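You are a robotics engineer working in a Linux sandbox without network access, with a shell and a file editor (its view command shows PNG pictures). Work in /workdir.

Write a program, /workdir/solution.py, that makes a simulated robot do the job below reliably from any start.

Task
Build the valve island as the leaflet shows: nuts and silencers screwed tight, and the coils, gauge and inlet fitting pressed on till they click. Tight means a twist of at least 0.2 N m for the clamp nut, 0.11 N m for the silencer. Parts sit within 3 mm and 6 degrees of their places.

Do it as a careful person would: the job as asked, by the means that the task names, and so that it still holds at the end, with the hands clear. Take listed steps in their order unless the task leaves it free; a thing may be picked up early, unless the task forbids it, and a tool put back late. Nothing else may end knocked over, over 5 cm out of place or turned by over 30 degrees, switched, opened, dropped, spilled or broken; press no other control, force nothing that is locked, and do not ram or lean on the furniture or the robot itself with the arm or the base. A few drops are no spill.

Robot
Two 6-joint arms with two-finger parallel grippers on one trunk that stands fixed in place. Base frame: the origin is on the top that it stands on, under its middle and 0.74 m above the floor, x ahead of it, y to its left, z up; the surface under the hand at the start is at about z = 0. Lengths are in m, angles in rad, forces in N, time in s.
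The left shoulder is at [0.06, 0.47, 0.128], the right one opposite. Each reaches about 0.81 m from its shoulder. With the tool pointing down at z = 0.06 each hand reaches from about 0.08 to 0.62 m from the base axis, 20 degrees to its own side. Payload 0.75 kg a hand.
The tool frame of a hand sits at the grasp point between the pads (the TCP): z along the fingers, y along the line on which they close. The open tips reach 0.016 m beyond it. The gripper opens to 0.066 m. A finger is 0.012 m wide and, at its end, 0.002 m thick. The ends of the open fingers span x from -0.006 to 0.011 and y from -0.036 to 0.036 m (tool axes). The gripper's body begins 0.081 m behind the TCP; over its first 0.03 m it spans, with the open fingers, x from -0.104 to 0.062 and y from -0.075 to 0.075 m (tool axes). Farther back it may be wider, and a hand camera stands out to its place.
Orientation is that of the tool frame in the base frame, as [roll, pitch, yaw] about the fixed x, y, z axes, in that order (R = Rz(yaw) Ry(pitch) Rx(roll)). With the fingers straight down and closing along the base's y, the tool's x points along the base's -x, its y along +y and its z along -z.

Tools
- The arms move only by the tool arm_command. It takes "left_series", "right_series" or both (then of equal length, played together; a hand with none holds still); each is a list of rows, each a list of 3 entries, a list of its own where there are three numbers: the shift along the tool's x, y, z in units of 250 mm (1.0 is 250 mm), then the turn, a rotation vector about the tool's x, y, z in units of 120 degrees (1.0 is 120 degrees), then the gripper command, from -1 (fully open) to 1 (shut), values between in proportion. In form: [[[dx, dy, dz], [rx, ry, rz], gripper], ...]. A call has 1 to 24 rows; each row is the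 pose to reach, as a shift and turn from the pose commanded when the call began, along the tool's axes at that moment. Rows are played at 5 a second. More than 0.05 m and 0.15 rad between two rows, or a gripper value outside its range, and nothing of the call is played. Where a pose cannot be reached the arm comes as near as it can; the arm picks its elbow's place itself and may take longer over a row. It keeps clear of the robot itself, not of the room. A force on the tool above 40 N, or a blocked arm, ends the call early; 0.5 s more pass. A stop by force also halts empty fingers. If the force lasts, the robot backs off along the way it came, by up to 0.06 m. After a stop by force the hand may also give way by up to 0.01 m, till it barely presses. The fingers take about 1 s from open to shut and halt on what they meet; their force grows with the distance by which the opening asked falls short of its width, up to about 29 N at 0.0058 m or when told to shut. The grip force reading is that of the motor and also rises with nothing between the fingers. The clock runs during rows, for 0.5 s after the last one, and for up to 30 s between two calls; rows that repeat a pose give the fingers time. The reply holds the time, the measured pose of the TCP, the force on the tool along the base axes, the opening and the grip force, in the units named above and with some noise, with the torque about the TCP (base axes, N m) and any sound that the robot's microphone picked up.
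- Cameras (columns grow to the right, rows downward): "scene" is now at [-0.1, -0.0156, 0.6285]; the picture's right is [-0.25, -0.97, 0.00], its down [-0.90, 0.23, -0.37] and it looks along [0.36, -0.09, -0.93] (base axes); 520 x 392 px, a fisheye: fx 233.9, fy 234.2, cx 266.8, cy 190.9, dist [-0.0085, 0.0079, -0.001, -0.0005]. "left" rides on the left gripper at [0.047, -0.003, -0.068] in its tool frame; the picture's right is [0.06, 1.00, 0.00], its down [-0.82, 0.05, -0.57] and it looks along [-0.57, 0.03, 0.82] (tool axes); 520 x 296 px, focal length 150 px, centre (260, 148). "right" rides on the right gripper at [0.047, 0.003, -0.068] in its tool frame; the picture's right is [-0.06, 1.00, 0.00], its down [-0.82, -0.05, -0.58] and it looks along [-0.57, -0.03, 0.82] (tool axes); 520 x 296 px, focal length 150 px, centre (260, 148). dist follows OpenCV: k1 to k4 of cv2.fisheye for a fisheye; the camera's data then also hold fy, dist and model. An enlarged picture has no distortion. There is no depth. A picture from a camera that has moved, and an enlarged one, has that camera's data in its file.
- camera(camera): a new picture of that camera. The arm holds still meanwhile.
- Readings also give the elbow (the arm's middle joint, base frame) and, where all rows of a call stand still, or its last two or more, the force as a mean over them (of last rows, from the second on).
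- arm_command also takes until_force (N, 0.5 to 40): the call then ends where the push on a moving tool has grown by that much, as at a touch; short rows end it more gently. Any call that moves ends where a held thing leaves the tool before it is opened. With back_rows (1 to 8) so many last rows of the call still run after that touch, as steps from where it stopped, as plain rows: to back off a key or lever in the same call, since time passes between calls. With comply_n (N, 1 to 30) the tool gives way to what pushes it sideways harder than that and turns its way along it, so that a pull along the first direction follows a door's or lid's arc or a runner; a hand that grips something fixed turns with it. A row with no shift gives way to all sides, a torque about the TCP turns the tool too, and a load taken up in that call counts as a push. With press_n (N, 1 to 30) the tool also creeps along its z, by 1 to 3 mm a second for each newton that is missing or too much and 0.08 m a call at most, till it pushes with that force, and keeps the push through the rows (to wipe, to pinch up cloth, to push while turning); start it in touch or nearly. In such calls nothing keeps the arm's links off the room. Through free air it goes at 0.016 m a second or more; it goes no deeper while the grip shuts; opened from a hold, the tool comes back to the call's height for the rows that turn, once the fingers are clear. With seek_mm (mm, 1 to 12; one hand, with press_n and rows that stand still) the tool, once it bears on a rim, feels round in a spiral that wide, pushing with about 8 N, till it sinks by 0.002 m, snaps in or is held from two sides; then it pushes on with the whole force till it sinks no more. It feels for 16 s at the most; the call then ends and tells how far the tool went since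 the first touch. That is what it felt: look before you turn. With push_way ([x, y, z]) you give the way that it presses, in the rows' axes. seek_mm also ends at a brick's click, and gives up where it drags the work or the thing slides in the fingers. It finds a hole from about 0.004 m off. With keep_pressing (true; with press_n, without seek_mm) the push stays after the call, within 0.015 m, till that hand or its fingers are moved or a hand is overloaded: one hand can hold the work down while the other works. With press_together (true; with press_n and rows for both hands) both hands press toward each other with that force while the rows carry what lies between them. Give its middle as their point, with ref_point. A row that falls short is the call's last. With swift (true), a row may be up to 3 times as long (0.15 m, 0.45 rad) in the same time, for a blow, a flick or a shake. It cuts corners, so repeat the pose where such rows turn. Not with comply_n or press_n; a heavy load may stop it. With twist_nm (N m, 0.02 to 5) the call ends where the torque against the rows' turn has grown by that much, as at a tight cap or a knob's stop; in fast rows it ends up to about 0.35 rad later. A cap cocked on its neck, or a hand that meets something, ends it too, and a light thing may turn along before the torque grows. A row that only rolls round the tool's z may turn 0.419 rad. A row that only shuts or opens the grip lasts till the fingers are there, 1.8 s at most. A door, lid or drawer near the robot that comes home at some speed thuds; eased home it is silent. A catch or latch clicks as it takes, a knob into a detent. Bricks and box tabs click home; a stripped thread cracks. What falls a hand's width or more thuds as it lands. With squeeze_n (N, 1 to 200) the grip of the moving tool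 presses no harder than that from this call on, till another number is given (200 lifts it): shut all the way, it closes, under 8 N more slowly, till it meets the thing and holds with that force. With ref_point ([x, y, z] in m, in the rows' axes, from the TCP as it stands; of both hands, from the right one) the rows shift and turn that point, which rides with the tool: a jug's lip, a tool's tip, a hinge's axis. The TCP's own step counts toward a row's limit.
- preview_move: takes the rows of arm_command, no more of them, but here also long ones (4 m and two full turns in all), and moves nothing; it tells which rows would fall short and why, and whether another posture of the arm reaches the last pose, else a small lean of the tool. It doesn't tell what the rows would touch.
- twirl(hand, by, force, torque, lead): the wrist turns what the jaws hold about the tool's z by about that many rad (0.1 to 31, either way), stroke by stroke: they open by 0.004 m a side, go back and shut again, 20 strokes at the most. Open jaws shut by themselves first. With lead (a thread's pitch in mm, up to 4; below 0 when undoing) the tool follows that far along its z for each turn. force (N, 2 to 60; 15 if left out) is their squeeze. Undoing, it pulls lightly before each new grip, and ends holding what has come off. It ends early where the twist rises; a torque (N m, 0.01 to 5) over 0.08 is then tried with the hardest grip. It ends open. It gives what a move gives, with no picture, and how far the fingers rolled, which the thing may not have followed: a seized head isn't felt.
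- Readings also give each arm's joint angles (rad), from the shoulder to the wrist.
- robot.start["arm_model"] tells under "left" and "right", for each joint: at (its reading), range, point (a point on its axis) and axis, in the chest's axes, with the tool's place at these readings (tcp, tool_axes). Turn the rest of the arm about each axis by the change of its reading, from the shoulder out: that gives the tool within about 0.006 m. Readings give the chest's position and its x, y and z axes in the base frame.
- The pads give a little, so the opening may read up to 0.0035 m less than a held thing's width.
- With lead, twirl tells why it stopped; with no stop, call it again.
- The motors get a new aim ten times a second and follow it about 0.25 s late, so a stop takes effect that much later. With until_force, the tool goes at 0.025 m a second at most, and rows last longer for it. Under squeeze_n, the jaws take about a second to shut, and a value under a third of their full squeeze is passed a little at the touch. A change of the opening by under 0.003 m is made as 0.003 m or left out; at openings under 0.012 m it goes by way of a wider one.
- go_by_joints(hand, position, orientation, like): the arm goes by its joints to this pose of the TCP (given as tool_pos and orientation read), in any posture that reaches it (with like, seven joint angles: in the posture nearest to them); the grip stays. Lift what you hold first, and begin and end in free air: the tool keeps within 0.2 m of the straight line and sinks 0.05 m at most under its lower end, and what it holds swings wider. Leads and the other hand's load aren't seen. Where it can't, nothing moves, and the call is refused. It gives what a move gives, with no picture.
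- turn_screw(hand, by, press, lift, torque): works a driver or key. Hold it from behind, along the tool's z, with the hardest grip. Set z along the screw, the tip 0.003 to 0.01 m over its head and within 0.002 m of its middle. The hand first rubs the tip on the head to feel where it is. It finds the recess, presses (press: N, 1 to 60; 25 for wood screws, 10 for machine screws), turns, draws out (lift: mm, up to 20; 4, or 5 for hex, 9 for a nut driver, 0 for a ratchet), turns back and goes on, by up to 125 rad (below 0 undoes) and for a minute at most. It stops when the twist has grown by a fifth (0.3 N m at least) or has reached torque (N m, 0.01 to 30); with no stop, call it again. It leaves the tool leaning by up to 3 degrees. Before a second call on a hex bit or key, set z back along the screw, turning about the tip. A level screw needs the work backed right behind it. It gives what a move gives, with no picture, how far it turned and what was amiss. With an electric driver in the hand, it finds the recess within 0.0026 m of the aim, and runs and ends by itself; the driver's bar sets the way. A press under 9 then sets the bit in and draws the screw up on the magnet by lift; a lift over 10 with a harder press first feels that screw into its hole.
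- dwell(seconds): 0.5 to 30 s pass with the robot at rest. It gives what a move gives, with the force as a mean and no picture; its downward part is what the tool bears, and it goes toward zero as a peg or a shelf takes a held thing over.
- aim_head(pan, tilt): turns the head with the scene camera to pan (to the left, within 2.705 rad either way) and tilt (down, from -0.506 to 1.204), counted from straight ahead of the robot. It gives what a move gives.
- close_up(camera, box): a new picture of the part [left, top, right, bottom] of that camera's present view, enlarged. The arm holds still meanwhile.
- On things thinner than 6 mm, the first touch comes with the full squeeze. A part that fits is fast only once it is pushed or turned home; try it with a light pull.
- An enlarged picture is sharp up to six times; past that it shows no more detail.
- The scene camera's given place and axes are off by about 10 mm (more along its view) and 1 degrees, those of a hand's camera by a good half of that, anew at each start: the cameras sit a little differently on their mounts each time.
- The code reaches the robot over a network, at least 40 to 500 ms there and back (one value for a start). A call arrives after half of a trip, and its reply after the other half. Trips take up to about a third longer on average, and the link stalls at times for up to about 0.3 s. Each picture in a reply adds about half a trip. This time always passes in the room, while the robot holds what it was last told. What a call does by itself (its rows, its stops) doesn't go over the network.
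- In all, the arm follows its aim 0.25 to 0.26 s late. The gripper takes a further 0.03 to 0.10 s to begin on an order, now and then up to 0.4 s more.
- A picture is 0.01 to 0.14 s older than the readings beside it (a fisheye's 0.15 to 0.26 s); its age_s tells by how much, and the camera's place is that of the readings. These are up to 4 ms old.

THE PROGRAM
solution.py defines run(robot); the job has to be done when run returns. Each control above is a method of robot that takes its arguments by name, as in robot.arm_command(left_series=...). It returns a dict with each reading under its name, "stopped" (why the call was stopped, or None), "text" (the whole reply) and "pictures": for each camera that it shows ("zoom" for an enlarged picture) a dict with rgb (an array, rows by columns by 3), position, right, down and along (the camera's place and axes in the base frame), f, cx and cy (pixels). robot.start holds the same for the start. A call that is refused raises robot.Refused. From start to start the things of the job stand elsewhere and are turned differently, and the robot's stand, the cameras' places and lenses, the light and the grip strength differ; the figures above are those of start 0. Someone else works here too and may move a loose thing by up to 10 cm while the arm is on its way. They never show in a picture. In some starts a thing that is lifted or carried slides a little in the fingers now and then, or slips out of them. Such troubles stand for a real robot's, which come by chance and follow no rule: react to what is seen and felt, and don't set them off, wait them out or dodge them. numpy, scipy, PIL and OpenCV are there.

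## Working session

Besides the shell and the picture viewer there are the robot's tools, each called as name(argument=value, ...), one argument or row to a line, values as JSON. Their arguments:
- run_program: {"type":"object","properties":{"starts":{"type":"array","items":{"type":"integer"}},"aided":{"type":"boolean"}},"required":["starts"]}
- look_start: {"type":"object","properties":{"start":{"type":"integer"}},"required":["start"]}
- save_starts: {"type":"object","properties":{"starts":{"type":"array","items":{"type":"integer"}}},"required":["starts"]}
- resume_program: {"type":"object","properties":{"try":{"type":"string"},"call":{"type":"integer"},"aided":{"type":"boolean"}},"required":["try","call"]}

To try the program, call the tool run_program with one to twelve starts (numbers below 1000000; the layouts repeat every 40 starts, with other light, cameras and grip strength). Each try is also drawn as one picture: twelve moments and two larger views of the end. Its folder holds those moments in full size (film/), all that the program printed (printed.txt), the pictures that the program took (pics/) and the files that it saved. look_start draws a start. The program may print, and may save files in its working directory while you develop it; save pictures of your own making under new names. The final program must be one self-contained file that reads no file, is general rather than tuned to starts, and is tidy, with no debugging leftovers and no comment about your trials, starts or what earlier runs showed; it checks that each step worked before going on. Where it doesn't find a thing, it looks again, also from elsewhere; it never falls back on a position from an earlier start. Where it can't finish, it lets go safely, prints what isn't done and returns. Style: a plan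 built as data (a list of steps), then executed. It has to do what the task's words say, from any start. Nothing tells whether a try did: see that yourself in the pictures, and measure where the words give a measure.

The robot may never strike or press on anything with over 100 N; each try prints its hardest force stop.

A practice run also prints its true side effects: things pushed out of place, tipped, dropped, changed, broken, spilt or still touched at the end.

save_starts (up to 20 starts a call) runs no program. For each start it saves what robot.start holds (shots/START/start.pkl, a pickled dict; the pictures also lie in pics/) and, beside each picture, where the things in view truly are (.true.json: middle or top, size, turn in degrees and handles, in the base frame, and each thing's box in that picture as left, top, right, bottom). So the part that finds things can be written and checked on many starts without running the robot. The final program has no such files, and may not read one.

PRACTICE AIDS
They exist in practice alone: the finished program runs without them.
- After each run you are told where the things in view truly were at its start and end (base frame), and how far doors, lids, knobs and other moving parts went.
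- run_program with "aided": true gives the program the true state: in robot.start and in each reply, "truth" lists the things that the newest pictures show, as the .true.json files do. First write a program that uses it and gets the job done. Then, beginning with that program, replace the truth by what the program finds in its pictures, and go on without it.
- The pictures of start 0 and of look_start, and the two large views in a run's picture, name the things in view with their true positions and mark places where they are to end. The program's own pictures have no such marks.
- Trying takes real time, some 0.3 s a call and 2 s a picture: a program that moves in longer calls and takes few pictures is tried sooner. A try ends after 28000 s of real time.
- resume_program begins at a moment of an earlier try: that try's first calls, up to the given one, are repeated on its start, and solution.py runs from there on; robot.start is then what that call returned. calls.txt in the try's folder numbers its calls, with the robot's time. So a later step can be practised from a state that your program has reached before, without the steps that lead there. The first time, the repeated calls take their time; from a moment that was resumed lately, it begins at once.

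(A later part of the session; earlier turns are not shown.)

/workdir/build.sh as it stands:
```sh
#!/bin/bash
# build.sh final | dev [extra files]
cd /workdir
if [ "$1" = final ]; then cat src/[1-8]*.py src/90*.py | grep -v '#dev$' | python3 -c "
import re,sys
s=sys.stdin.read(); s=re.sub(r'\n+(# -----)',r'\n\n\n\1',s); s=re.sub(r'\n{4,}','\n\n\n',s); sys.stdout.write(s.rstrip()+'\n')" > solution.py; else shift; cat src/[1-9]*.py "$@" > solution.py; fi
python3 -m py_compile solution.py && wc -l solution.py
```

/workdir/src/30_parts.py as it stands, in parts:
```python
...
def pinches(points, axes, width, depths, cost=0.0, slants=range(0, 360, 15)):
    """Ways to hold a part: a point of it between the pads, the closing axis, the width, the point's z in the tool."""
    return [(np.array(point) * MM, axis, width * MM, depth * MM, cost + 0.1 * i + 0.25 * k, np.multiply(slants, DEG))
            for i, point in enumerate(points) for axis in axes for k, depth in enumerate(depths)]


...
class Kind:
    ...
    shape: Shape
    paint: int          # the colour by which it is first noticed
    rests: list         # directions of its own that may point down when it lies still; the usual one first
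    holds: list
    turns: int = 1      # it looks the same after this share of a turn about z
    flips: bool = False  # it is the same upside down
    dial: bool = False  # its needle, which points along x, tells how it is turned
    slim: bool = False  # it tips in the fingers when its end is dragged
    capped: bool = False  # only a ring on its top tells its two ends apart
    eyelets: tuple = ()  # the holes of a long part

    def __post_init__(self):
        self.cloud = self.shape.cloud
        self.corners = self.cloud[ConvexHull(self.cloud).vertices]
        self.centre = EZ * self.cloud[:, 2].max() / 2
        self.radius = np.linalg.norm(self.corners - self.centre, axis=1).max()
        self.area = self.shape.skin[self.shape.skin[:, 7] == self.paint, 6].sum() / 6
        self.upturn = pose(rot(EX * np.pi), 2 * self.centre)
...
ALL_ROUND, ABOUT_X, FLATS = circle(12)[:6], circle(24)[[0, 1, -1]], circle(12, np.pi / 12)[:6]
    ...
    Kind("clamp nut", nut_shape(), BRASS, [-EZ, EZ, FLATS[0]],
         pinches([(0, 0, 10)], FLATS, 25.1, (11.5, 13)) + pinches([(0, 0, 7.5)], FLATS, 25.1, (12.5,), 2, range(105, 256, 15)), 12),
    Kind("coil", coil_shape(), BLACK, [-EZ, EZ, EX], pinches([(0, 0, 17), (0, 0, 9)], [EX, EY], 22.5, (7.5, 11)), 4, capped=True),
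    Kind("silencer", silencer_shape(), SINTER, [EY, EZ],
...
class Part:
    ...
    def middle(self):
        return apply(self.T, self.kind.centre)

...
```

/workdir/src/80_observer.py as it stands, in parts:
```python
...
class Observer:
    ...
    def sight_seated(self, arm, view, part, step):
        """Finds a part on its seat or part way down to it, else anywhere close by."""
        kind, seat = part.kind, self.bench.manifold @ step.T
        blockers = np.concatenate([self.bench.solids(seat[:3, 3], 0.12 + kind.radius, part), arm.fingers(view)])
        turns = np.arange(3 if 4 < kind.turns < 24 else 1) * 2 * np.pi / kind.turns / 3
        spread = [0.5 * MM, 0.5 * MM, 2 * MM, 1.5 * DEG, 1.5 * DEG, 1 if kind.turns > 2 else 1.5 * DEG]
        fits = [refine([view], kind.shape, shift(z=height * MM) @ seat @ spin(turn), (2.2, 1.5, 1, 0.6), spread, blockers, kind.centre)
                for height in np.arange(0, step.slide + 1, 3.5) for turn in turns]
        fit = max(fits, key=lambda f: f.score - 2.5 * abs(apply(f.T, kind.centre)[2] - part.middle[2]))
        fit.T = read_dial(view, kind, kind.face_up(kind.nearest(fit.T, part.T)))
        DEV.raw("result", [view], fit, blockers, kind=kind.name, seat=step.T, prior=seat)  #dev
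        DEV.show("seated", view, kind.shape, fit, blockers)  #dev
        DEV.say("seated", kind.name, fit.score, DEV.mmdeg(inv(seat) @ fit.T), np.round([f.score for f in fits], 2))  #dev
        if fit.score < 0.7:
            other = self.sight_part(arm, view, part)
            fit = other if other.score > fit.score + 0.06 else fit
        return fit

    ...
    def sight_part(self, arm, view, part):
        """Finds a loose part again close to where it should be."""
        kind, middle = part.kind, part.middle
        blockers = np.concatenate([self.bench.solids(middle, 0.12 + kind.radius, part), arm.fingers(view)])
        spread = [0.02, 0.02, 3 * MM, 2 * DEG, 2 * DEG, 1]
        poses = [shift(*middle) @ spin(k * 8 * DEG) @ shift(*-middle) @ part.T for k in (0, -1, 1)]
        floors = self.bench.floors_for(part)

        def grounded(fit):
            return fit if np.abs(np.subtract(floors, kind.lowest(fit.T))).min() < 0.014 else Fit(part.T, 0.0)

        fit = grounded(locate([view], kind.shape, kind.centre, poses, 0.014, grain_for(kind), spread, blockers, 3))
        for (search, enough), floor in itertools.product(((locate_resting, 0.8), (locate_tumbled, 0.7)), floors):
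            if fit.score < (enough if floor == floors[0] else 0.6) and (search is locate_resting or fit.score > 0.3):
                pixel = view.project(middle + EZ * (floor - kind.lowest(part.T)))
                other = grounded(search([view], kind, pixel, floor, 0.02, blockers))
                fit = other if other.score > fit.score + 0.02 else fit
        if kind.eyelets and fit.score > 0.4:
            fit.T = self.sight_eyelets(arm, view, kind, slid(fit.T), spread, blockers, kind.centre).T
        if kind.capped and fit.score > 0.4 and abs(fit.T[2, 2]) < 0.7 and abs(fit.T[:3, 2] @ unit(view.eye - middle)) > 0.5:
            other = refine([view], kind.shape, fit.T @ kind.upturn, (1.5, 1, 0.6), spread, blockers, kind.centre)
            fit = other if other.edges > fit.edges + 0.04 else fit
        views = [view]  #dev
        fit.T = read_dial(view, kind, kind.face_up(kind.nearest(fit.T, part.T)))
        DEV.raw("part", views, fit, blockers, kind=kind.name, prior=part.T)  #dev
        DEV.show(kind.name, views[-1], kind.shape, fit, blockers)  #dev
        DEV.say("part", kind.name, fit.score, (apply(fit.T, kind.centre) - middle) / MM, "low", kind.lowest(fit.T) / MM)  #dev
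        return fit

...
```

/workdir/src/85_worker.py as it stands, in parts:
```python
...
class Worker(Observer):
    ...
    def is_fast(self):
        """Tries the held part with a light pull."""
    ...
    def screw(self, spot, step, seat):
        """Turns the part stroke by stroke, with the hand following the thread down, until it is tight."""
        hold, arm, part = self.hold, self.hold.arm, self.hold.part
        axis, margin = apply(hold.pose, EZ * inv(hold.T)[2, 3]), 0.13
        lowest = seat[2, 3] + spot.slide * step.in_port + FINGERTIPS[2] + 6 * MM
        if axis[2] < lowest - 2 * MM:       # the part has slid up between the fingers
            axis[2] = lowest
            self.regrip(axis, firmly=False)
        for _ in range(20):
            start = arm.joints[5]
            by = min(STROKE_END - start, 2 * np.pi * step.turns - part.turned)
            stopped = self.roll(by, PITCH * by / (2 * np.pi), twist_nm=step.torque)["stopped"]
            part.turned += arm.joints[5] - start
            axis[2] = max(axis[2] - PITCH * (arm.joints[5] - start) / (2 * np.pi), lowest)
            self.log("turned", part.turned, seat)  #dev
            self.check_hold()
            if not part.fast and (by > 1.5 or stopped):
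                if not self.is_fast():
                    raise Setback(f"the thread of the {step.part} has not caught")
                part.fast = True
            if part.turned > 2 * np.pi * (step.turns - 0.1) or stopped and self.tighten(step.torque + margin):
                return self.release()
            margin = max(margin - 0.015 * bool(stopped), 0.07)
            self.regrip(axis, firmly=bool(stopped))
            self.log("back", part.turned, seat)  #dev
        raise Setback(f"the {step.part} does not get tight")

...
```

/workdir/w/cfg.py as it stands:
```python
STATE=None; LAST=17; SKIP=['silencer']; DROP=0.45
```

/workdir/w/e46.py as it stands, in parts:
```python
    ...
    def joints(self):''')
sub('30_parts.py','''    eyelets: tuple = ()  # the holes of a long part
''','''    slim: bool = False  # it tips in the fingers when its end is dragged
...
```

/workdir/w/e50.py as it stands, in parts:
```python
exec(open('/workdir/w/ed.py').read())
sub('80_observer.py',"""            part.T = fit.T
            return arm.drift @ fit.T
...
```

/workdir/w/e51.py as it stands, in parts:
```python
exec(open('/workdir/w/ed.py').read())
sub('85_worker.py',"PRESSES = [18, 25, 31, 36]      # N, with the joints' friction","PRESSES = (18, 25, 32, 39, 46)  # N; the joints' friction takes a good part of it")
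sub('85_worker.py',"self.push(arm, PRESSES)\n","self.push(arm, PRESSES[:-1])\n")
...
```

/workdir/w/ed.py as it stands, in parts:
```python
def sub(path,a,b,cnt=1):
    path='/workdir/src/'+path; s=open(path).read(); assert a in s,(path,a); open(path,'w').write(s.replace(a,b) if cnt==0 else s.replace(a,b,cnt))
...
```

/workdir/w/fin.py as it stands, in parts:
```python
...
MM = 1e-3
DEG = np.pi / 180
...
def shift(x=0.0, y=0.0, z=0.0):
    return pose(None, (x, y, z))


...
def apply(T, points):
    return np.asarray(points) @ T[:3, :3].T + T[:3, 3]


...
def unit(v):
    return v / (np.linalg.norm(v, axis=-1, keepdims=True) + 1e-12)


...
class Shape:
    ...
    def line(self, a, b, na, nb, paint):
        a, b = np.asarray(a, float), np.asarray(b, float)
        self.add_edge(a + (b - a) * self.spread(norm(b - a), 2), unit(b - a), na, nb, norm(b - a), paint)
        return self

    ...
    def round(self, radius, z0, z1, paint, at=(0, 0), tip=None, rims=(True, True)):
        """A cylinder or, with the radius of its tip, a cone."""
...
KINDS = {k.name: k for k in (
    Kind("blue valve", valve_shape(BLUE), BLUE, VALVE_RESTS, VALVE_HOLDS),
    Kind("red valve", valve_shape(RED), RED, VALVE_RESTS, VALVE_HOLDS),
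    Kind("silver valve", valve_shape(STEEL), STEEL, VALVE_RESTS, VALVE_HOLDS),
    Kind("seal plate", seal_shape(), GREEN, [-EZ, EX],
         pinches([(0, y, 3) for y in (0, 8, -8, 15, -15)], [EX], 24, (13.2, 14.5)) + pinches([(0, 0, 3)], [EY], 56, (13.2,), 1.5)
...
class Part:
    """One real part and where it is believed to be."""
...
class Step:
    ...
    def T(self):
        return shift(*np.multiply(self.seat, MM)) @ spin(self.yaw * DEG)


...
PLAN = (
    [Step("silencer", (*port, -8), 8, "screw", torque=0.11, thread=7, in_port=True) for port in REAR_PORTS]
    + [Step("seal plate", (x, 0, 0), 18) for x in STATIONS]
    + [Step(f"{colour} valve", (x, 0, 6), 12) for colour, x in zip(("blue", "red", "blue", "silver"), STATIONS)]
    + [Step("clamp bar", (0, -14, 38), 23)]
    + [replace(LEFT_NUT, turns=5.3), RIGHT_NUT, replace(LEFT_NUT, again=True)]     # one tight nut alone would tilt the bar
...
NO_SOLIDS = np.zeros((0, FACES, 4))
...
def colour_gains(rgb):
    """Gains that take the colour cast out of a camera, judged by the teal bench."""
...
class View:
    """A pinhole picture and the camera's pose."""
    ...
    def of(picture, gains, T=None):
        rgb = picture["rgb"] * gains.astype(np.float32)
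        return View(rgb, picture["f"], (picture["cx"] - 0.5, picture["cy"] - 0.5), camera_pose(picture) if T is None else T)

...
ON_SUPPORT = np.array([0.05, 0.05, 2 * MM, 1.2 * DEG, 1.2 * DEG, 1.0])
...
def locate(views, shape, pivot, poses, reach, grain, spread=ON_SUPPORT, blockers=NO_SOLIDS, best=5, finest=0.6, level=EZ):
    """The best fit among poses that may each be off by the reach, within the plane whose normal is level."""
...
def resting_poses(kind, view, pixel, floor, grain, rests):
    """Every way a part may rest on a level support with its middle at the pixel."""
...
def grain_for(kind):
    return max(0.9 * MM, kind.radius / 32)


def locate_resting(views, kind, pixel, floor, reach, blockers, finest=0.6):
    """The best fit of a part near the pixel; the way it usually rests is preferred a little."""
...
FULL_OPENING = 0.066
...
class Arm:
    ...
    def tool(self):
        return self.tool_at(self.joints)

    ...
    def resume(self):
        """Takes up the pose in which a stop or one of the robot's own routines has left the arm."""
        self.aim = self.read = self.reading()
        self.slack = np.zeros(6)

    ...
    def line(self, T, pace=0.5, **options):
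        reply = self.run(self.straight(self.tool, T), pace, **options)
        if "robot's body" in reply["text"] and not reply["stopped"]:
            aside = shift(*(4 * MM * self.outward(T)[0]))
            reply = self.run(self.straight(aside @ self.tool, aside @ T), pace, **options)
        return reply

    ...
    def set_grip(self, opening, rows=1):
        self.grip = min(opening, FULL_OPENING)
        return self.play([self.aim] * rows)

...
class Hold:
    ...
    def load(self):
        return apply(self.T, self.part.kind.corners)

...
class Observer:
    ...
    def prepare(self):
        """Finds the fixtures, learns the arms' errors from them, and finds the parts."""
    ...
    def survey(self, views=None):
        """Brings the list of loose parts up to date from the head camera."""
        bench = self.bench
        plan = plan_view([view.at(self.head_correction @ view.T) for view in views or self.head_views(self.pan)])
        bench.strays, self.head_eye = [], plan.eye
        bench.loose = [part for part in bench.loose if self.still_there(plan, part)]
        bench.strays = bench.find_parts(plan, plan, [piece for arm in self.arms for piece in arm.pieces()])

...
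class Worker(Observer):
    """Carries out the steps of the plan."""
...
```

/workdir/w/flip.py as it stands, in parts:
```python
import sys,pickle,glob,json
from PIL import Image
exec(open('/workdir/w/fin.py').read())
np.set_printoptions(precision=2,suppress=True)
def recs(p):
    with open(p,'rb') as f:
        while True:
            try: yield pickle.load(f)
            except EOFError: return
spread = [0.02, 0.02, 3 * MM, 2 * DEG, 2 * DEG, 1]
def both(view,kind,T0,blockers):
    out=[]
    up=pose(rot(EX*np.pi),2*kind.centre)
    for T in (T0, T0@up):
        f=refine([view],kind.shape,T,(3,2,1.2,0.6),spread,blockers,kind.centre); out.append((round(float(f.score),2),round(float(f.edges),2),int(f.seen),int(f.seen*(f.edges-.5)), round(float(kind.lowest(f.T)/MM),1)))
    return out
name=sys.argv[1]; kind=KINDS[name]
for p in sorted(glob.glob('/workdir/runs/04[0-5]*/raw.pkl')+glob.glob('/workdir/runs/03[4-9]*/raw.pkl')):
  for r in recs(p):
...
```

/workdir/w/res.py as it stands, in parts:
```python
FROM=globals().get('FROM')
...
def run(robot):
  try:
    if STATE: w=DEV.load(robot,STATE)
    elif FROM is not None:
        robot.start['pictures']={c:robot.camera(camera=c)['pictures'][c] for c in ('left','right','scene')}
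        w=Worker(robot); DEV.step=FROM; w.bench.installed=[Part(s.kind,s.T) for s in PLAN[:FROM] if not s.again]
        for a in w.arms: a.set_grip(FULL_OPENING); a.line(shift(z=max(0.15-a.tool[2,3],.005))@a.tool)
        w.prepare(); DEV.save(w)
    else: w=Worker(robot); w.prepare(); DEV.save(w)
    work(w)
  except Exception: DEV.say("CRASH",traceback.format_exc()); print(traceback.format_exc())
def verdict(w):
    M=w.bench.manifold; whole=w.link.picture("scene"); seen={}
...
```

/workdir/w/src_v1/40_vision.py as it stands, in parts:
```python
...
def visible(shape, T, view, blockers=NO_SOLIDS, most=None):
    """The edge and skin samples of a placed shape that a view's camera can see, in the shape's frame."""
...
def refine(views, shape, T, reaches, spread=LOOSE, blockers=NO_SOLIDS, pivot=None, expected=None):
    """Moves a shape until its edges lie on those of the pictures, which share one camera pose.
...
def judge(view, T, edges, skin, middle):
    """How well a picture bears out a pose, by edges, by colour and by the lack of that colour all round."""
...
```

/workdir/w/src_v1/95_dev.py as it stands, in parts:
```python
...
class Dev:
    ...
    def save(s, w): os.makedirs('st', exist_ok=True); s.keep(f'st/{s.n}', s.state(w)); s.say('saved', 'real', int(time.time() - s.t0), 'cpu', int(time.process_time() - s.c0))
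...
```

```bash
cd /workdir; cat > w/flip2.py <<'E'
import sys
src=open('/workdir/w/flip.py').read().split('name=sys.argv')[0]; exec(src)
kind=KINDS['clamp nut']
for n,px in ((887,(253,167)),(1079,(251,170)),(863,(257,172))):
    d=json.load(open(f'/workdir/runs/046_start123/pics/{n}_zoom.json')); d['rgb']=np.array(Image.open(f'/workdir/runs/046_start123/pics/{n}_zoom.png').convert('RGB'))
    g=colour_gains(np.array(Image.open(f'/workdir/runs/046_start123/pics/000_right.png').convert('RGB'))) if glob.glob('/workdir/runs/046_start123/pics/000_right.png') else np.ones(3)
    view=View.of({k:(np.array(v) if isinstance(v,list) else v) for k,v in d.items()},g)
    poses=resting_poses(kind,view,np.array(px,float),0.0,grain_for(kind),kind.rests[:1])
    f=locate([view],kind.shape,kind.centre,poses,0.02,grain_for(kind),ON_SUPPORT,NO_SOLIDS,3)
    print(n,g,f.score,f.T[2,2],both(view,kind,f.T,NO_SOLIDS))
    f=locate_resting([view],kind,np.array(px,float),0.0,0.02,NO_SOLIDS); print('  resting',f.score,f.T[2,2],both(view,kind,f.T,NO_SOLIDS))
E
python3 w/flip2.py; grep -n -i "nut" runs/045_start110/log.txt | cut -c1-200 | head -40; awk '{print}' w/flip_nut.txt | python3 -c "
import sys,re,ast
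d=[]
for l in sys.stdin:
    a=ast.literal_eval(l[l.index('['):]); d.append((a[0][3]-a[1][3],l.strip()))
for x in sorted(d)[:6]: print(x)"
```

```text
887 [0.99 1.   1.09] 0.7955407794795968 0.9999321247106732 [(0.81, 0.75, 135, 34, -5.0), (0.78, 0.79, 196, 57, -0.4)]
  resting 0.7955407794795968 0.9999321247106732 [(0.81, 0.75, 135, 34, -5.0), (0.78, 0.79, 196, 57, -0.4)]
1079 [0.99 1.   1.09] 0.7651343018289898 0.9999963993176783 [(0.77, 0.67, 144, 24, -3.9), (0.74, 0.72, 196, 43, 0.8)]
  resting 0.7651343018289898 0.9999963993176783 [(0.77, 0.67, 144, 24, -3.9), (0.74, 0.72, 196, 43, 0.8)]
863 [0.99 1.   1.09] 0.8297043866336835 0.9998739339406985 [(0.83, 0.77, 144, 39, -0.2), (0.6, 0.47, 191, -5, 4.6)]
  resting 0.8297043866336835 0.9998739339406985 [(0.83, 0.77, 144, 39, -0.2), (0.6, 0.47, 191, -5, 4.6)]
485:[1065 1346s] STEP 11 clamp nut
486:[1065 1346s] hop clamp nut left cost 0.83 legs 1 slant 0.0 checked 2 [395.35 216.83   0.08   0.53  -0.28  -0.44] -> [282.99  -9.87  80.13   0.     0.    89.87]
487:[1069 1358s] part clamp nut 0.86 [-6.03 -0.27  0.29] low 0.28
488:[1069 1358s] hop clamp nut left cost 0.84 legs 1 slant 0.0 checked 2 [389.24 216.41   0.1   -0.65   0.26  -2.88] -> [282.99  -9.87  80.13   0.     0.    89.87]
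506:[1092 1396s] SETBACK the thread of the clamp nut has not caught
507:[1093 1400s] hop clamp nut left cost 0.96 legs 1 slant 0.57 checked 5 [389.24 216.41   0.1   -0.65   0.26  -2.88] -> [282.99  -9.87  80.13   0.     0.    59.87]
524:[1112 1438s] SETBACK the thread of the clamp nut has not caught
526:[1113 1441s] carry_on the clamp nut has slipped out of the fingers
527:[1113 1441s] hop clamp nut left cost 1.02 legs 1 slant 0.67 checked 6 [389.24 216.41   0.1   -0.65   0.26  -2.88] -> [282.99  -9.87  80.13   0.     0.   119.87]
528:[1117 1456s] SETBACK the clamp nut has slipped out of the fingers
530:[1121 1461s] seated clamp nut 0.93 [   0.42    0.32    5.78   -1.01    0.15 -137.95] [0.92 0.93 0.92 0.92 0.93 0.93 0.93 0.93 0.93 0.91 0.93 0.93]
531:[1121 1461s] hop clamp nut right cost 0.65 legs 1 slant 0.0 checked 2 [283.31 -10.29  85.91   0.59  -0.8  131.92] -> [ 282.99   -9.87   80.13   -0.     -0.   -120.13]
533:[1125 1473s] seated clamp nut 0.92 [   0.39    0.55    5.55   -0.82   -0.47 -138.44] [0.9  0.91 0.89 0.89 0.92 0.89 0.9  0.91 0.89 0.88 0.9  0.85]
534:[1125 1473s] hop clamp nut right cost 0.7 legs 1 slant 0.0 checked 2 [283.54 -10.26  85.69   0.89  -0.24 131.43] -> [ 282.99   -9.87   80.13   -0.     -0.   -120.13]
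549:[1157 1532s] seated clamp nut 0.9 [ 0.59  0.03  2.94  0.44  0.47 84.59] [0.89 0.82 0.89 0.89 0.9  0.89 0.89 0.89 0.88 0.89 0.88 0.89]
550:[1157 1532s] RESULT clamp nut [ 0.66  0.02  2.94 -0.02  0.58 -5.41] TRUE [286  -8  89] y-64 t0
552:[1157 1532s] STEP 12 clamp nut
553:[1157 1532s] hop clamp nut left cost 9.73 legs 2 slant 15.0 checked 8 [429.91  25.52   0.04   0.31  -0.07  -1.41] -> [170. -80.  -0.   0.   0. -30.]
554:[1163 1549s] part clamp nut 0.82 [-4.04  0.74 -0.3 ] low -0.26
555:[1163 1549s] hop clamp nut left cost 9.72 legs 2 slant 15.0 checked 8 [425.86  26.21   0.01  -0.05  -0.06   0.74] -> [170. -80.  -0.   0.   0. -30.]
563:[1177 1575s] hop clamp nut right cost 0.22 legs 1 slant 0.0 checked 2 [170. -80.  -0.   0.   0. -30.] -> [ 282.56 -193.87   80.13    0.      0.     59.87]
564:[1183 1590s] part clamp nut 0.85 [ 4.74 -3.21 -0.11] low -0.13
565:[1183 1590s] hop clamp nut right cost 0.23 legs 1 slant 0.0 checked 2 [174.76 -83.21   0.02   0.07  -0.15 -29.88] -> [ 282.56 -193.87   80.13    0.      0.     59.87]
612:[1255 1721s] seated clamp nut 0.84 [-0.99 -0.24  0.15 -0.08 -1.29  0.53] [0.84 0.8  0.84 0.84 0.81 0.84 0.83 0.73 0.83 0.49 0.57 0.48]
613:[1255 1721s] RESULT clamp nut [-1.16 -0.23  0.15 -0.08 -1.29  0.53] TRUE [ 286 -192   87] y61 t0
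615:[1255 1721s] STEP 13 clamp nut
616:[1255 1721s] hop clamp nut right cost 0.61 legs 1 slant 0.0 checked 2 [282.99  -9.87  80.13  -0.    -0.   -90.13] -> [282.99  -9.87  80.13   0.     0.    -0.13]
618:[1258 1726s] seated clamp nut 0.92 [ 0.12  0.39  2.66 -0.15  0.15 -4.65] [0.9  0.91 0.92 0.9  0.91 0.91 0.9  0.91 0.91 0.9  0.51 0.5 ]
619:[1258 1726s] hop clamp nut right cost 0.64 legs 1 slant 0.0 checked 2 [283.38  -9.99  82.8   -0.     0.24 -94.78] -> [282.99  -9.87  80.13   0.     0.    -0.13]
670:[1322 1812s] seated clamp nut 0.89 [ 0.22 -0.26  1.93 -0.11  0.05 68.4 ] [0.89 0.89 0.84 0.89 0.89 0.85 0.89 0.89 0.83 0.77 0.66 0.56]
671:[1322 1812s] RESULT clamp nut [ 0.21 -0.25  1.93 -0.12 -0.01  8.4 ] TRUE [286  -8  88] y69 t0
(31, '040_start98 643 z 1.00 facing 0.97 [(0.86, 0.81, 121, 37, 1.3), (0.63, 0.54, 158, 6, 6.1)]')
(32, '037_start89 827 z 1.00 facing 0.97 [(0.84, 0.78, 130, 36, 1.0), (0.63, 0.53, 154, 4, 5.8)]')
(32, '040_start93 687 z 1.00 facing 0.96 [(0.84, 0.78, 134, 38, -0.0), (0.63, 0.54, 157, 6, 4.7)]')
(34, '037_start83 849 z 1.00 facing 0.97 [(0.85, 0.8, 130, 38, 0.6), (0.62, 0.53, 159, 4, 5.5)]')
(34, '037_start87 571 z 1.00 facing 0.96 [(0.81, 0.78, 134, 38, 1.7), (0.6, 0.53, 157, 4, 6.6)]')
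(35, '037_start86 807 z 1.00 facing 0.82 [(0.85, 0.8, 144, 43, 0.0), (0.66, 0.54, 195, 8, 5.0)]')
```

```bash
cd /workdir; sed -n '/^class Fit/,/^def refine/p;/^def read_dial/,$p' src/40_vision.py; cat > w/flip3.py <<'E'
import sys
src=open('/workdir/w/flip.py').read().split('name=sys.argv')[0]; exec(src)
from multiprocessing import Pool
def job(p):
  out=[]
  for r in recs(p):
    if r['tag'] in ('part','result') and r['kind'] in ('coil','clamp nut') and r['score']>.4:
        kind=KINDS[r['kind']]; v=r['views'][0]; view=View(cv2.imdecode(v[0],1).astype(np.float32),v[1],v[2],v[3]); B=r['blockers'].astype(float)
        sp=spread if r['tag']=='part' else [0.5 * MM, 0.5 * MM, 2 * MM, 1.5 * DEG, 1.5 * DEG, 1]
        a=judge(view,r['T'],*visible(kind.shape,r['T'],view,B),apply(r['T'],kind.centre))
        b=refine([view],kind.shape,r['T']@kind.upturn,(3,2,1.2,.6),sp,B,kind.centre)
        out.append((r['kind'],r['tag'],round(a.seen*(a.edges-.5)-b.seen*(b.edges-.5)),p.split('/')[3],r['n'],round(float(r['T'][2,2]),2),round(float(a.edges),2),int(a.seen),round(float(b.edges),2),int(b.seen)))
  return out
R=sum(Pool(4).map(job,sorted(glob.glob('/workdir/runs/04[0-5]*/raw.pkl')+glob.glob('/workdir/runs/03[4-9]*/raw.pkl'))),[])
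for k in ('coil','clamp nut'):
  for t in ('part','result'):
    L=sorted(r for r in R if r[:2]==(k,t)); print(k,t,len(L),np.percentile([r[2] for r in L],[5,50,95]))
    for r in L[:12 if k=='coil' else 5]: print('  ',r[2:])
E
python3 w/flip3.py
```

```text
class Fit:
    T: np.ndarray
    score: float
    edges: float = 0.0
    seen: float = 0.0                       # the length of edge in sight, mm
    information: np.ndarray = field(default=None, repr=False)


def refine(views, shape, T, reaches, spread=LOOSE, blockers=NO_SOLIDS, pivot=None, expected=None):
def read_dial(view, kind, T):
    """The pose of a part, turned so that its x lies along its needle if it shows one."""
    if not kind.dial or unit(view.eye - apply(T, 2 * kind.centre)) @ T[:3, 2] < 0.4:
        return T
    spokes = circle(360)[:, None] * np.linspace(3.5, 9.5, 9)[:, None] * MM + kind.centre * 2
    uv = view.project(apply(T, spokes)).astype(np.float32)
    light = cv2.remap(view.tone, uv, None, cv2.INTER_LINEAR, borderMode=cv2.BORDER_REPLICATE).mean((1, 2))
    darkness = sum(np.roll(np.roll(light, 10) + np.roll(light, -10) - 2 * light, k) for k in (-2, -1, 0, 1, 2))
    return T @ spin(darkness.argmax() * DEG)
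coil part 234 [ 9.65 21.   24.  ]
   (-15, '045_start117', 2952, 0.03, 0.82, 205, 0.95, 183)
   (-13, '045_start110', 1445, 0.03, 0.77, 188, 0.88, 168)
   (-6, '040_start94', 924, 1.0, 0.79, 225, 0.89, 183)
   (-1, '045_start116', 1972, -0.0, 0.57, 63, 0.56, 82)
   (-1, '045_start118', 2357, 0.16, 0.84, 50, 0.77, 67)
   (0, '045_start116', 1969, 0.16, 0.73, 99, 0.71, 107)
   (1, '045_start116', 2030, -0.01, 0.91, 115, 0.98, 95)
   (3, '045_start117', 2893, 0.15, 0.94, 105, 0.88, 113)
   (6, '045_start117', 1467, 0.02, 0.76, 179, 0.76, 160)
   (9, '037_start84', 886, 1.0, 0.78, 226, 0.96, 119)
   (9, '045_start110', 1406, 0.04, 0.78, 206, 0.84, 147)
   (9, '045_start117', 3158, -1.0, 0.89, 143, 0.71, 226)
coil result 165 [15. 22. 32.]
   (10, '037_start89', 1032, 1.0, 0.85, 202, 0.89, 156)
   (11, '037_start83', 1064, 1.0, 0.88, 198, 0.91, 156)
   (12, '040_start100', 976, 1.0, 0.89, 198, 0.92, 156)
   (14, '034_start35', 1285, 1.0, 0.87, 201, 0.89, 156)
   (14, '034_start65', 1456, 1.0, 0.88, 198, 0.89, 156)
   (14, '045_start118', 2307, 1.0, 0.86, 202, 0.88, 156)
   (15, '034_start68', 1194, 1.0, 0.88, 200, 0.89, 156)
   (15, '037_start81', 1240, 1.0, 0.9, 200, 0.91, 156)
   (15, '040_start93', 840, 1.0, 0.9, 197, 0.91, 156)
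   (15, '040_start95', 1186, 1.0, 0.87, 199, 0.87, 156)
   (15, '045_start118', 2538, 1.0, 0.9, 197, 0.91, 156)
   (15, '045_start119', 1297, 1.0, 0.9, 223, 0.9, 183)
clamp nut part 116 [35.   43.   54.75]
   (26, '037_start86', 907, 1.0, 0.78, 130, 0.57, 161)
   (30, '040_start94', 594, 1.0, 0.81, 116, 0.54, 154)
   (30, '040_start98', 643, 1.0, 0.76, 139, 0.54, 158)
   (32, '040_start93', 687, 1.0, 0.78, 139, 0.54, 157)
   (35, '037_start86', 807, 1.0, 0.8, 144, 0.54, 195)
clamp nut result 167 [40. 44. 48.]
   (33, '037_start80', 1067, 1.0, 0.89, 139, 0.61, 192)
   (34, '037_start89', 934, 1.0, 0.86, 106, 0.52, 158)
   (36, '034_start68', 1056, 1.0, 0.81, 139, 0.54, 192)
   (37, '037_start89', 825, 1.0, 0.86, 139, 0.57, 192)
   (37, '045_start117', 1253, 1.0, 0.88, 144, 0.59, 192)
```

```bash
cd /workdir; python3 - <<'E'
exec(open('/workdir/w/ed.py').read())
sub('40_vision.py','''    information: np.ndarray = field(default=None, repr=False)
''','''    information: np.ndarray = field(default=None, repr=False)

    @property
    def support(self):
        """Half the length of edge that the picture bears out, less half of what it does not."""
        return self.seen * (self.edges - 0.5)
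''')
sub('40_vision.py','''def read_dial(view, kind, T):''','''def either_end(view, kind, fit, spread, blockers):
    """The fit or, where the picture clearly bears that out better, the same turned end for end."""
    if not kind.collared or fit.score < 0.4:
        return fit
    other = refine([view], kind.shape, fit.T @ kind.upturn, (3, 2, 1.2, 0.6), spread, blockers, kind.centre)
    return other if other.support > fit.support + 8 + 6 * abs(fit.T[2, 2]) else fit


def read_dial(view, kind, T):''')
sub('30_parts.py','''    capped: bool = False  # only a ring on its top tells its two ends apart
''','''    collared: bool = False  # only a collar tells its two ends apart
''')
sub('30_parts.py','4, capped=True),','4, collared=True),')
sub('30_parts.py','''         pinches([(0, 0, 10)], FLATS, 25.1, (11.5, 13)) + pinches([(0, 0, 7.5)], FLATS, 25.1, (12.5,), 2, range(105, 256, 15)), 12),''',
'''         pinches([(0, 0, 10)], FLATS, 25.1, (11.5, 13)) + pinches([(0, 0, 7.5)], FLATS, 25.1, (12.5,), 2, range(105, 256, 15)),
         12, collared=True),''')
sub('80_observer.py','''        if kind.capped and fit.score > 0.4 and abs(fit.T[2, 2]) < 0.7 and abs(fit.T[:3, 2] @ unit(view.eye - middle)) > 0.5:
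            other = refine([view], kind.shape, fit.T @ kind.upturn, (1.5, 1, 0.6), spread, blockers, kind.centre)
            fit = other if other.edges > fit.edges + 0.04 else fit
''','''        fit = either_end(view, kind, fit, spread, blockers)
''')
sub('80_observer.py','''        fit = max(fits, key=lambda f: f.score - 2.5 * abs(apply(f.T, kind.centre)[2] - part.middle[2]))
''','''        fit = max(fits, key=lambda f: f.score - 2.5 * abs(apply(f.T, kind.centre)[2] - part.middle[2]))
        fit = fit if part.fast else either_end(view, kind, fit, spread, blockers)
''')
sub('85_worker.py','''                if not self.is_fast():
                    raise''','''                if not self.is_fast():
                    part.turned = min(part.turned, by)
                    raise''')
E
grep -n "aim_head" runs/046_start123/calls.txt; sed -n '/^def locate(/,/^def resting_poses/p' src/40_vision.py; echo "STATE=None; LAST=13; SKIP=[]; FROM=11" > w/cfg.py; ./build.sh dev w/cfg.py w/res.py
```

```text
3:3 7.0 s aim_head
818:818 1211.2 s aim_head
def locate(views, shape, pivot, poses, reach, grain, spread=ON_SUPPORT, blockers=NO_SOLIDS, best=5, finest=0.6, level=EZ):
    """The best fit among poses that may each be off by the reach, within the plane whose normal is level."""
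    middle = np.mean([apply(T, pivot) for T in poses], 0)
    fits, eye = [Fit(poses[0], 0.0)], views[0].eye
    for _, T, ray in sweep(views[0], shape, poses, middle, reach, grain, blockers, best):
        was = apply(T, pivot)
        ray = swing(unit(middle - eye), unit(ray)) @ (was - eye)
        move = eye + ray * ((was - eye) @ level) / (ray @ level + 1e-9) - was
        if norm(move) < 4 * reach + 0.01:
            reaches = np.geomspace(3 * grain / MM, finest, 4)
            fits.append(refine(views[-1:], shape, shift(*move) @ T, reaches, spread, blockers, pivot))
    if shape.rolls and len(fits) > 1:
        T = max(fits, key=lambda fit: fit.score).T
        fits += [refine(views[-1:], shape, T @ spin(k * 15 * DEG), reaches[1:], spread, blockers, pivot) for k in (-1, 1, 2)]
    return max(fits, key=lambda fit: fit.score)


def resting_poses(kind, view, pixel, floor, grain, rests):
3065 solution.py
```

resume_program(
  try="046_start123",
  call=817,
  aided=true,
)

```text
start 123: the program ran to its end; ended at 1228 s after 37 calls; force stops 0; side effects: none; picture: runs/047_start123/film.png
truly, at the start (base frame, m): clamp bar middle [0.428, 0.061, 0.005], turned 177.0 degrees; seal plate middle [0.28, 0.237, 0.017], turned -90.0 degrees; blue valve middle [0.141, 0.255, 0.028], turned 163.0 degrees; seal plate middle [0.28, 0.189, 0.017], turned -90.0 degrees; red valve middle [0.522, 0.128, 0.028], turned -87.0 degrees; seal plate middle [0.28, 0.141, 0.017], turned -90.0 degrees; blue valve middle [0.394, -0.089, 0.028], turned 9.0 degrees; seal plate middle [0.28, 0.093, 0.017], turned -90.0 degrees; silver valve middle [0.427, 0.261, 0.028], turned -149.0 degrees; solenoid coil middle [0.363, -0.164, 0.013], turned -165.0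 degrees; solenoid coil middle [0.443, -0.384, 0.013], turned -112.0 degrees; solenoid coil middle [0.391, -0.527, 0.013], turned -14.0 degrees; solenoid coil middle [0.352, -0.612, 0.013], turned 30.0 degrees; clamp nut middle [0.333, -0.344, 0.008], turned 42.0 degrees; clamp nut middle [0.246, -0.172, 0.008], turned 127.0 degrees; silencer middle [0.229, -0.441, 0.009], turned -98.0 degrees
truly, at the end (base frame, m): clamp bar middle [0.285, -0.149, 0.075], turned 90.0 degrees; seal plate middle [0.3, -0.09, 0.035], turned 90.0 degrees; blue valve middle [0.3, -0.09, 0.066], turned -90.0 degrees; red valve middle [0.3, -0.13, 0.066], turned -90.0 degrees; blue valve middle [0.3, -0.17, 0.066], turned -90.0 degrees; seal plate middle [0.3, -0.21, 0.035], turned 90.0 degrees; silver valve middle [0.3, -0.21, 0.066], turned -90.0 degrees; solenoid coil middle [0.363, -0.164, 0.013], turned -165.0 degrees; solenoid coil middle [0.443, -0.384, 0.013], turned -112.0 degrees; solenoid coil middle [0.391, -0.527, 0.013], turned -14.0 degrees; solenoid coil middle [0.352, -0.612, 0.013], turned 30.0 degrees; clamp nut middle [0.333, -0.344, 0.008], turned 42.0 degrees; clamp nut middle [0.208, -0.221, 0.008], turned 161.0 degrees; silencer middle [0.318, -0.012, 0.048], turned 92.0 degrees; silencer middle [0.318, -0.288, 0.048], turned -169.0 degrees; inlet fitting middle [0.163, -0.316, 0.007], turned 123.0 degrees
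Traceback (most recent call last):
  File "solution.py", line 3027, in run
    w.prepare(); DEV.save(w)
    ~~~~~~~~~^^
  File "solution.py", line 2077, in prepare
    raise Setback("the manifold is not in sight")
<run_path>.Setback: the manifold is not in sight
```

```bash
cd /workdir; python3 - <<'E'
s=open('w/res.py').read()
s=s.replace("""    if STATE: w=DEV.load(robot,STATE)
""","""    if STATE and FROM is not None:
        w=DEV.load(robot,STATE); DEV.step=FROM; w.bench.installed=[Part(s.kind,s.T) for s in PLAN[:FROM] if not s.again]; w.bench.loose=[]
        for a in w.arms: a.resume(); a.set_grip(FULL_OPENING); a.line(shift(z=max(0.15-a.tool[2,3],.005))@a.tool)
        w.survey(); DEV.save(w)
    elif STATE: w=DEV.load(robot,STATE)
""").replace("""    else: w=Worker(robot); w.prepare(); DEV.save(w)
""","""    else:
        w=Worker(robot); w.prepare(); DEV.save(w)
        if LAST<0: return
""")
open('w/res.py','w').write(s)
E
echo "STATE=None; LAST=-1; SKIP=[]" > w/cfg.py; ./build.sh dev w/cfg.py w/res.py
```

```text
3071 solution.py
```

run_program(
  starts=[123],
  aided=true,
)

```text
start 123: the program ran to its end; ended at 92 s after 39 calls; force stops 0; side effects: none; picture: runs/048_start123/film.png
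truly, at the start (base frame, m): clamp bar middle [0.428, 0.061, 0.005], turned 177.0 degrees; seal plate middle [0.28, 0.237, 0.017], turned -90.0 degrees; blue valve middle [0.141, 0.255, 0.028], turned 163.0 degrees; seal plate middle [0.28, 0.189, 0.017], turned -90.0 degrees; red valve middle [0.522, 0.128, 0.028], turned -87.0 degrees; seal plate middle [0.28, 0.141, 0.017], turned -90.0 degrees; blue valve middle [0.394, -0.089, 0.028], turned 9.0 degrees; seal plate middle [0.28, 0.093, 0.017], turned -90.0 degrees; silver valve middle [0.427, 0.261, 0.028], turned -149.0 degrees; solenoid coil middle [0.363, -0.164, 0.013], turned -165.0 degrees; solenoid coil middle [0.443, -0.384, 0.013], turned -112.0 degrees; solenoid coil middle [0.391, -0.527, 0.013], turned -14.0 degrees; solenoid coil middle [0.352, -0.612, 0.013], turned 30.0 degrees; clamp nut middle [0.333, -0.344, 0.008], turned 42.0 degrees; clamp nut middle [0.246, -0.172, 0.008], turned 127.0 degrees; silencer middle [0.229, -0.441, 0.009], turned -98.0 degrees
truly, at the end (base frame, m): clamp bar middle [0.428, 0.061, 0.005], turned 177.0 degrees; seal plate middle [0.28, 0.237, 0.017], turned -90.0 degrees; blue valve middle [0.141, 0.255, 0.028], turned 163.0 degrees; seal plate middle [0.28, 0.189, 0.017], turned -90.0 degrees; red valve middle [0.522, 0.128, 0.028], turned -87.0 degrees; seal plate middle [0.28, 0.141, 0.017], turned -90.0 degrees; blue valve middle [0.394, -0.089, 0.028], turned 9.0 degrees; seal plate middle [0.28, 0.093, 0.017], turned -90.0 degrees; silver valve middle [0.427, 0.261, 0.028], turned -149.0 degrees; solenoid coil middle [0.363, -0.164, 0.013], turned -165.0 degrees; solenoid coil middle [0.443, -0.384, 0.013], turned -112.0 degrees; solenoid coil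 middle [0.391, -0.527, 0.013], turned -14.0 degrees; solenoid coil middle [0.352, -0.612, 0.013], turned 30.0 degrees; clamp nut middle [0.333, -0.344, 0.008], turned 42.0 degrees; clamp nut middle [0.246, -0.172, 0.008], turned 127.0 degrees; silencer middle [0.229, -0.441, 0.009], turned -98.0 degrees
```

```bash
cd /workdir; ls runs/048_start123/st; echo "STATE='/workdir/runs/048_start123/st/$(ls runs/048_start123/st | head -1)'; LAST=13; SKIP=[]; FROM=11" > w/cfg.py; cat w/cfg.py; ./build.sh dev w/cfg.py w/res.py
```

```text
39.pkl
STATE='/workdir/runs/048_start123/st/39.pkl'; LAST=13; SKIP=[]; FROM=11
3071 solution.py
```

resume_program(
  try="046_start123",
  call=817,
  aided=true,
)

```text
start 123: the program ran to its end; ended at 1681 s after 552 calls; force stops 0; side effects: none; picture: runs/049_start123/film.png
truly, at the start (base frame, m): clamp bar middle [0.428, 0.061, 0.005], turned 177.0 degrees; seal plate middle [0.28, 0.237, 0.017], turned -90.0 degrees; blue valve middle [0.141, 0.255, 0.028], turned 163.0 degrees; seal plate middle [0.28, 0.189, 0.017], turned -90.0 degrees; red valve middle [0.522, 0.128, 0.028], turned -87.0 degrees; seal plate middle [0.28, 0.141, 0.017], turned -90.0 degrees; blue valve middle [0.394, -0.089, 0.028], turned 9.0 degrees; seal plate middle [0.28, 0.093, 0.017], turned -90.0 degrees; silver valve middle [0.427, 0.261, 0.028], turned -149.0 degrees; solenoid coil middle [0.363, -0.164, 0.013], turned -165.0 degrees; solenoid coil middle [0.443, -0.384, 0.013], turned -112.0 degrees; solenoid coil middle [0.391, -0.527, 0.013], turned -14.0 degrees; solenoid coil middle [0.352, -0.612, 0.013], turned 30.0 degrees; clamp nut middle [0.333, -0.344, 0.008], turned 42.0 degrees; clamp nut middle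 [0.246, -0.172, 0.008], turned 127.0 degrees; silencer middle [0.229, -0.441, 0.009], turned -98.0 degrees
truly, at the end (base frame, m): clamp bar middle [0.286, -0.15, 0.075], turned 90.0 degrees; seal plate middle [0.3, -0.09, 0.035], turned 90.0 degrees; blue valve middle [0.3, -0.09, 0.065], turned -90.0 degrees; red valve middle [0.3, -0.13, 0.065], turned -90.0 degrees; blue valve middle [0.3, -0.17, 0.065], turned -90.0 degrees; seal plate middle [0.3, -0.21, 0.035], turned 90.0 degrees; silver valve middle [0.3, -0.21, 0.065], turned -90.0 degrees; solenoid coil middle [0.363, -0.164, 0.013], turned -165.0 degrees; solenoid coil middle [0.443, -0.384, 0.013], turned -112.0 degrees; solenoid coil middle [0.391, -0.527, 0.013], turned -14.0 degrees; solenoid coil middle [0.352, -0.612, 0.013], turned 30.0 degrees; clamp nut middle [0.286, -0.242, 0.087], turned -34.0 degrees; clamp nut middle [0.286, -0.058, 0.087], turned 21.0 degrees; silencer middle [0.318, -0.012, 0.048], turned 92.0 degrees; silencer middle [0.318, -0.288, 0.048], turned -169.0 degrees; inlet fitting middle [0.163, -0.316, 0.007], turned 123.0 degrees
```

```bash
cd /workdir; grep -v "tighten\|turned\|back \|lowered\|island\|settled" runs/049_start123/log.txt | cut -c1-200 | head -70
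```

```text
[53 1215s] survey [('inlet fitting', 0.56)] missing [] strays [[0.308, -0.071, 0.0]]
[53 1215s] saved real 16 cpu 6
[53 1215s] STEP 11 clamp nut
[53 1215s] hop clamp nut right cost 0.32 legs 1 slant 0.0 checked 4 [ 212.19 -221.11    0.05    0.22    0.24   11.25] -> [292.59 -59.93  79.94   0.     0.   149.82]
[55 1227s] part clamp nut 0.77 [ 1.2  -1.09  0.78] low 0.75
[174 1227s] hop clamp nut right cost 37.8 legs 4 slant 180.0 checked 1011 [ 213.41 -222.27   15.07  -16.45  179.09    0.42] -> [140.    40.    15.    46.59 173.87   0.  ]
[176 1252s] part clamp nut 0.77 [0.99 0.18 0.89] low 0.85
[277 1252s] hop clamp nut right cost 35.23 legs 4 slant 180.0 checked 746 [ 214.46 -222.09   15.11   16.68 -178.93   -0.6 ] -> [140.    40.    15.    46.59 173.87   0.  ]
[280 1274s] at grasp [ 0.   -0.81 -0.23  0.02  0.14  0.01] [0.1 1.1 3.3]
[281 1275s] gripped 24.8 25.1 33.1
[283 1280s] held 0.78 [-0.3   0.15 -0.26] [ 0.19 -0.05  0.02]
[352 1289s] hop clamp nut right cost 26.6 legs 3 slant 135.0 checked 483 [140.    40.    15.    46.59 173.87   0.  ] -> [204.7   24.7   12.56 -45.42  78.68  23.51]
[355 1306s] part clamp nut 0.81 [ 2.22 -1.04 -0.78] low -0.81
[379 1306s] hop clamp nut right cost 25.94 legs 3 slant 135.0 checked 193 [ 142.23   38.98   15.03  -46.75 -173.8     0.22] -> [  95.3    54.7    12.56 -101.19   27.12   90.73]
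[382 1316s] at grasp [-1.25 -1.38 -1.34  0.02  0.08  0.37] [1.  0.4 2.7]
[383 1318s] at grasp [-0.88 -0.12  0.32 -0.13 -0.18 -0.19] [1.2 2.  2.7]
[384 1319s] gripped 23.2 25.1 32.7
[387 1329s] held 0.8 [0.34 0.04 1.58] [0.78 2.56 0.91]
[398 1342s] hop clamp nut left cost 12.07 legs 2 slant 45.0 checked 5 [  95.3    54.7    12.56 -101.19   27.12   90.73] -> [ 180.  -70.   -0.   -0.   -0. -120.]
[403 1359s] part clamp nut 0.8 [ -2.19 -10.84   6.18] low 5.93
[405 1359s] hop clamp nut left cost 13.3 legs 2 slant 45.0 checked 5 [  93.13   43.87   12.95 -102.4    29.67   91.8 ] -> [ 180.  -70.   -0.   -0.   -0. -120.]
[408 1366s] at grasp [ 0.03  1.69  0.21  0.21 -0.11 -0.28] [ 0.2 -1.3  1.5]
[409 1367s] gripped 23.2 25.1 33.1
[412 1374s] held 0.8 [-0.5   0.16  1.53] [-0.38 -0.17 -1.06]
[419 1385s] hop clamp nut right cost 0.25 legs 1 slant 0.0 checked 2 [ 180.  -70.   -0.   -0.   -0. -120.] -> [292.59 -59.93  79.94   0.     0.   -30.18]
[424 1398s] part clamp nut 0.84 [2.21 7.54 1.08] low 0.98
[424 1398s] hop clamp nut right cost 0.28 legs 1 slant 0.0 checked 2 [ 182.24  -62.37    0.09    0.64    0.48 -112.85] -> [292.59 -59.93  79.94   0.     0.   -30.18]
[427 1405s] at grasp [-0.55  0.4   0.9   0.02 -0.01 -0.24] [ 0.8 -0.1  1.8]
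[428 1406s] gripped 23.2 25.1 32.6
[430 1411s] held 0.86 [-1.56 -0.1   1.07] [ 0.04  0.78 -5.11]
[430 1411s] off [-1.51 -0.25 31.43  0.55 -0.33  0.  ]
[432 1414s] held 0.8 [ 0.08 -0.1  -0.04] [-0.07  0.16 -0.76]
[432 1414s] off [ 0.48  1.05 17.8  -0.1   0.01 -0.  ]
[442 1430s] pulled 1.38 [  1.3   1.4 -18.6]
[477 1497s] seated clamp nut 0.88 [ 0.13 -0.04  2.62 -0.54 -0.17 16.19] [0.87 0.88 0.88 0.87 0.88 0.88 0.88 0.88 0.88 0.47 0.46 0.46]
[477 1497s] RESULT clamp nut [  0.1    0.03   2.62  -0.47  -0.3  -13.81] TRUE [286 -58  88] y-135 t0
[477 1497s] saved real 306 cpu 22
[477 1497s] STEP 12 clamp nut
[477 1497s] hop clamp nut right cost 0.42 legs 1 slant 0.0 checked 6 [ 338.1  -342.85    0.14    0.73    0.68    9.48] -> [ 292.01 -243.93   79.94    0.      0.     89.82]
[479 1501s] part clamp nut 0.85 [ 0.71 -3.34  0.68] low 0.68
[480 1501s] neighbours 2 0.39 1757.4 [ 0.66 -2.8   3.01] [-1.3  -1.56  0.17]
[480 1501s] hop clamp nut right cost 0.43 legs 1 slant 0.0 checked 2 [ 338.8  -346.19    0.14    0.76    0.68   12.59] -> [ 292.01 -243.93   79.94    0.      0.     89.82]
[483 1508s] at grasp [-0.67  0.15 -0.17  0.11 -0.23  0.1 ] [1.1 0.4 2.1]
[484 1509s] gripped 24.8 25.1 33.4
[486 1514s] held 0.84 [-0.38 -0.56 -0.38] [0.24 0.72 0.53]
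[486 1514s] off [-0.58 -0.86 32.8  -1.38  0.22  0.  ]
[489 1518s] held 0.82 [ 0.1  -0.03 -0.1 ] [0.23 0.25 0.01]
[489 1518s] off [ 1.05 -0.52 17.08 -0.2  -0.43  0.  ]
[496 1527s] held 0.82 [ 0.09 -0.25 -0.13] [-0.09  0.1   0.1 ]
[496 1527s] off [ 1.14 -1.   13.36 -0.43 -0.22  0.  ]
[497 1534s]    > arm_command {'press_n': 8, 'seek_mm': 4} the right tool went since the first touch: [-0.0013, -0.0016, -0.0075] | stopped in row 2 (right hand): it sank and bears again, or is held fr
[498 1535s]    > arm_command {'until_force': 1} stopped in row 3 (right hand): the force on the tool changed by as much as was asked
[498 1535s] FELT [-0.51  0.46  5.61 -0.48 -0.53 -0.1 ]
[501 1541s] pulled 1.19 [  4.3   3.8 -18.2]
[537 1613s]    > arm_command {'twist_nm': 0.2} stopped in row 8 (right hand): the torque grew by the amount asked
[552 1629s] seated clamp nut 0.88 [ 0.15 -0.09 -0.03 -0.3  -0.09 54.97] [0.87 0.86 0.87 0.87 0.87 0.88 0.46 0.57 0.48 0.48 0.48 0.47]
[552 1629s] RESULT clamp nut [ 0.12 -0.06 -0.03 -0.2  -0.22 -5.03] TRUE [ 286 -242   87] y-35 t0
[552 1629s] saved real 456 cpu 24
[552 1629s] STEP 13 clamp nut
[552 1629s] hop clamp nut right cost 0.28 legs 1 slant 0.0 checked 2 [292.59 -59.93  79.94  -0.    -0.   -90.18] -> [292.59 -59.93  79.94   0.     0.    29.82]
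[555 1634s] seated clamp nut 0.9 [-0.29  0.34  1.43 -0.11 -0.23 14.57] [0.82 0.9  0.9  0.8  0.9  0.9  0.89 0.89 0.89 0.49 0.49 0.49]
[555 1634s] hop clamp nut right cost 0.26 legs 1 slant 0.0 checked 2 [292.93 -59.64  81.38  -0.26  -0.09 -75.61] -> [292.59 -59.93  79.94   0.     0.    29.82]
[558 1640s] at grasp [-1.33 -0.33 -1.23  0.11 -0.25  0.12] [1.9 2.  3. ]
[559 1642s] at grasp [-0.8   0.53 -0.09 -0.23 -0.13  0.01] [ 2.1  5.2 -0.8]
[560 1643s] gripped 23.8 25.1 32.9
[566 1654s]    > arm_command {'twist_nm': 0.2} stopped in row 3 (right hand): the torque grew by the amount asked
[583 1672s] seated clamp nut 0.89 [ -0.19  -0.05  -0.16  -0.48  -0.23 140.87] [0.89 0.89 0.89 0.89 0.89 0.89 0.89 0.89 0.55 0.49 0.48 0.5 ]
[583 1672s] RESULT clamp nut [-0.24 -0.05 -0.16  0.08 -0.4  -9.13] TRUE [286 -58  87] y21 t0
[583 1672s] saved real 517 cpu 25
[585 1680s] END
```

```bash
cd /workdir; ./build.sh final; python3 w/unused.py; rm -rf w/src_v2; cp -r src w/src_v2; cp solution.py w/final_v2.py
```

```text
2897 solution.py
unused def __post_init__ 485
unused def lay 2754
unused def press 2767
unused def screw 2808
unused const _ 519
undefined set()
longest line 149
```

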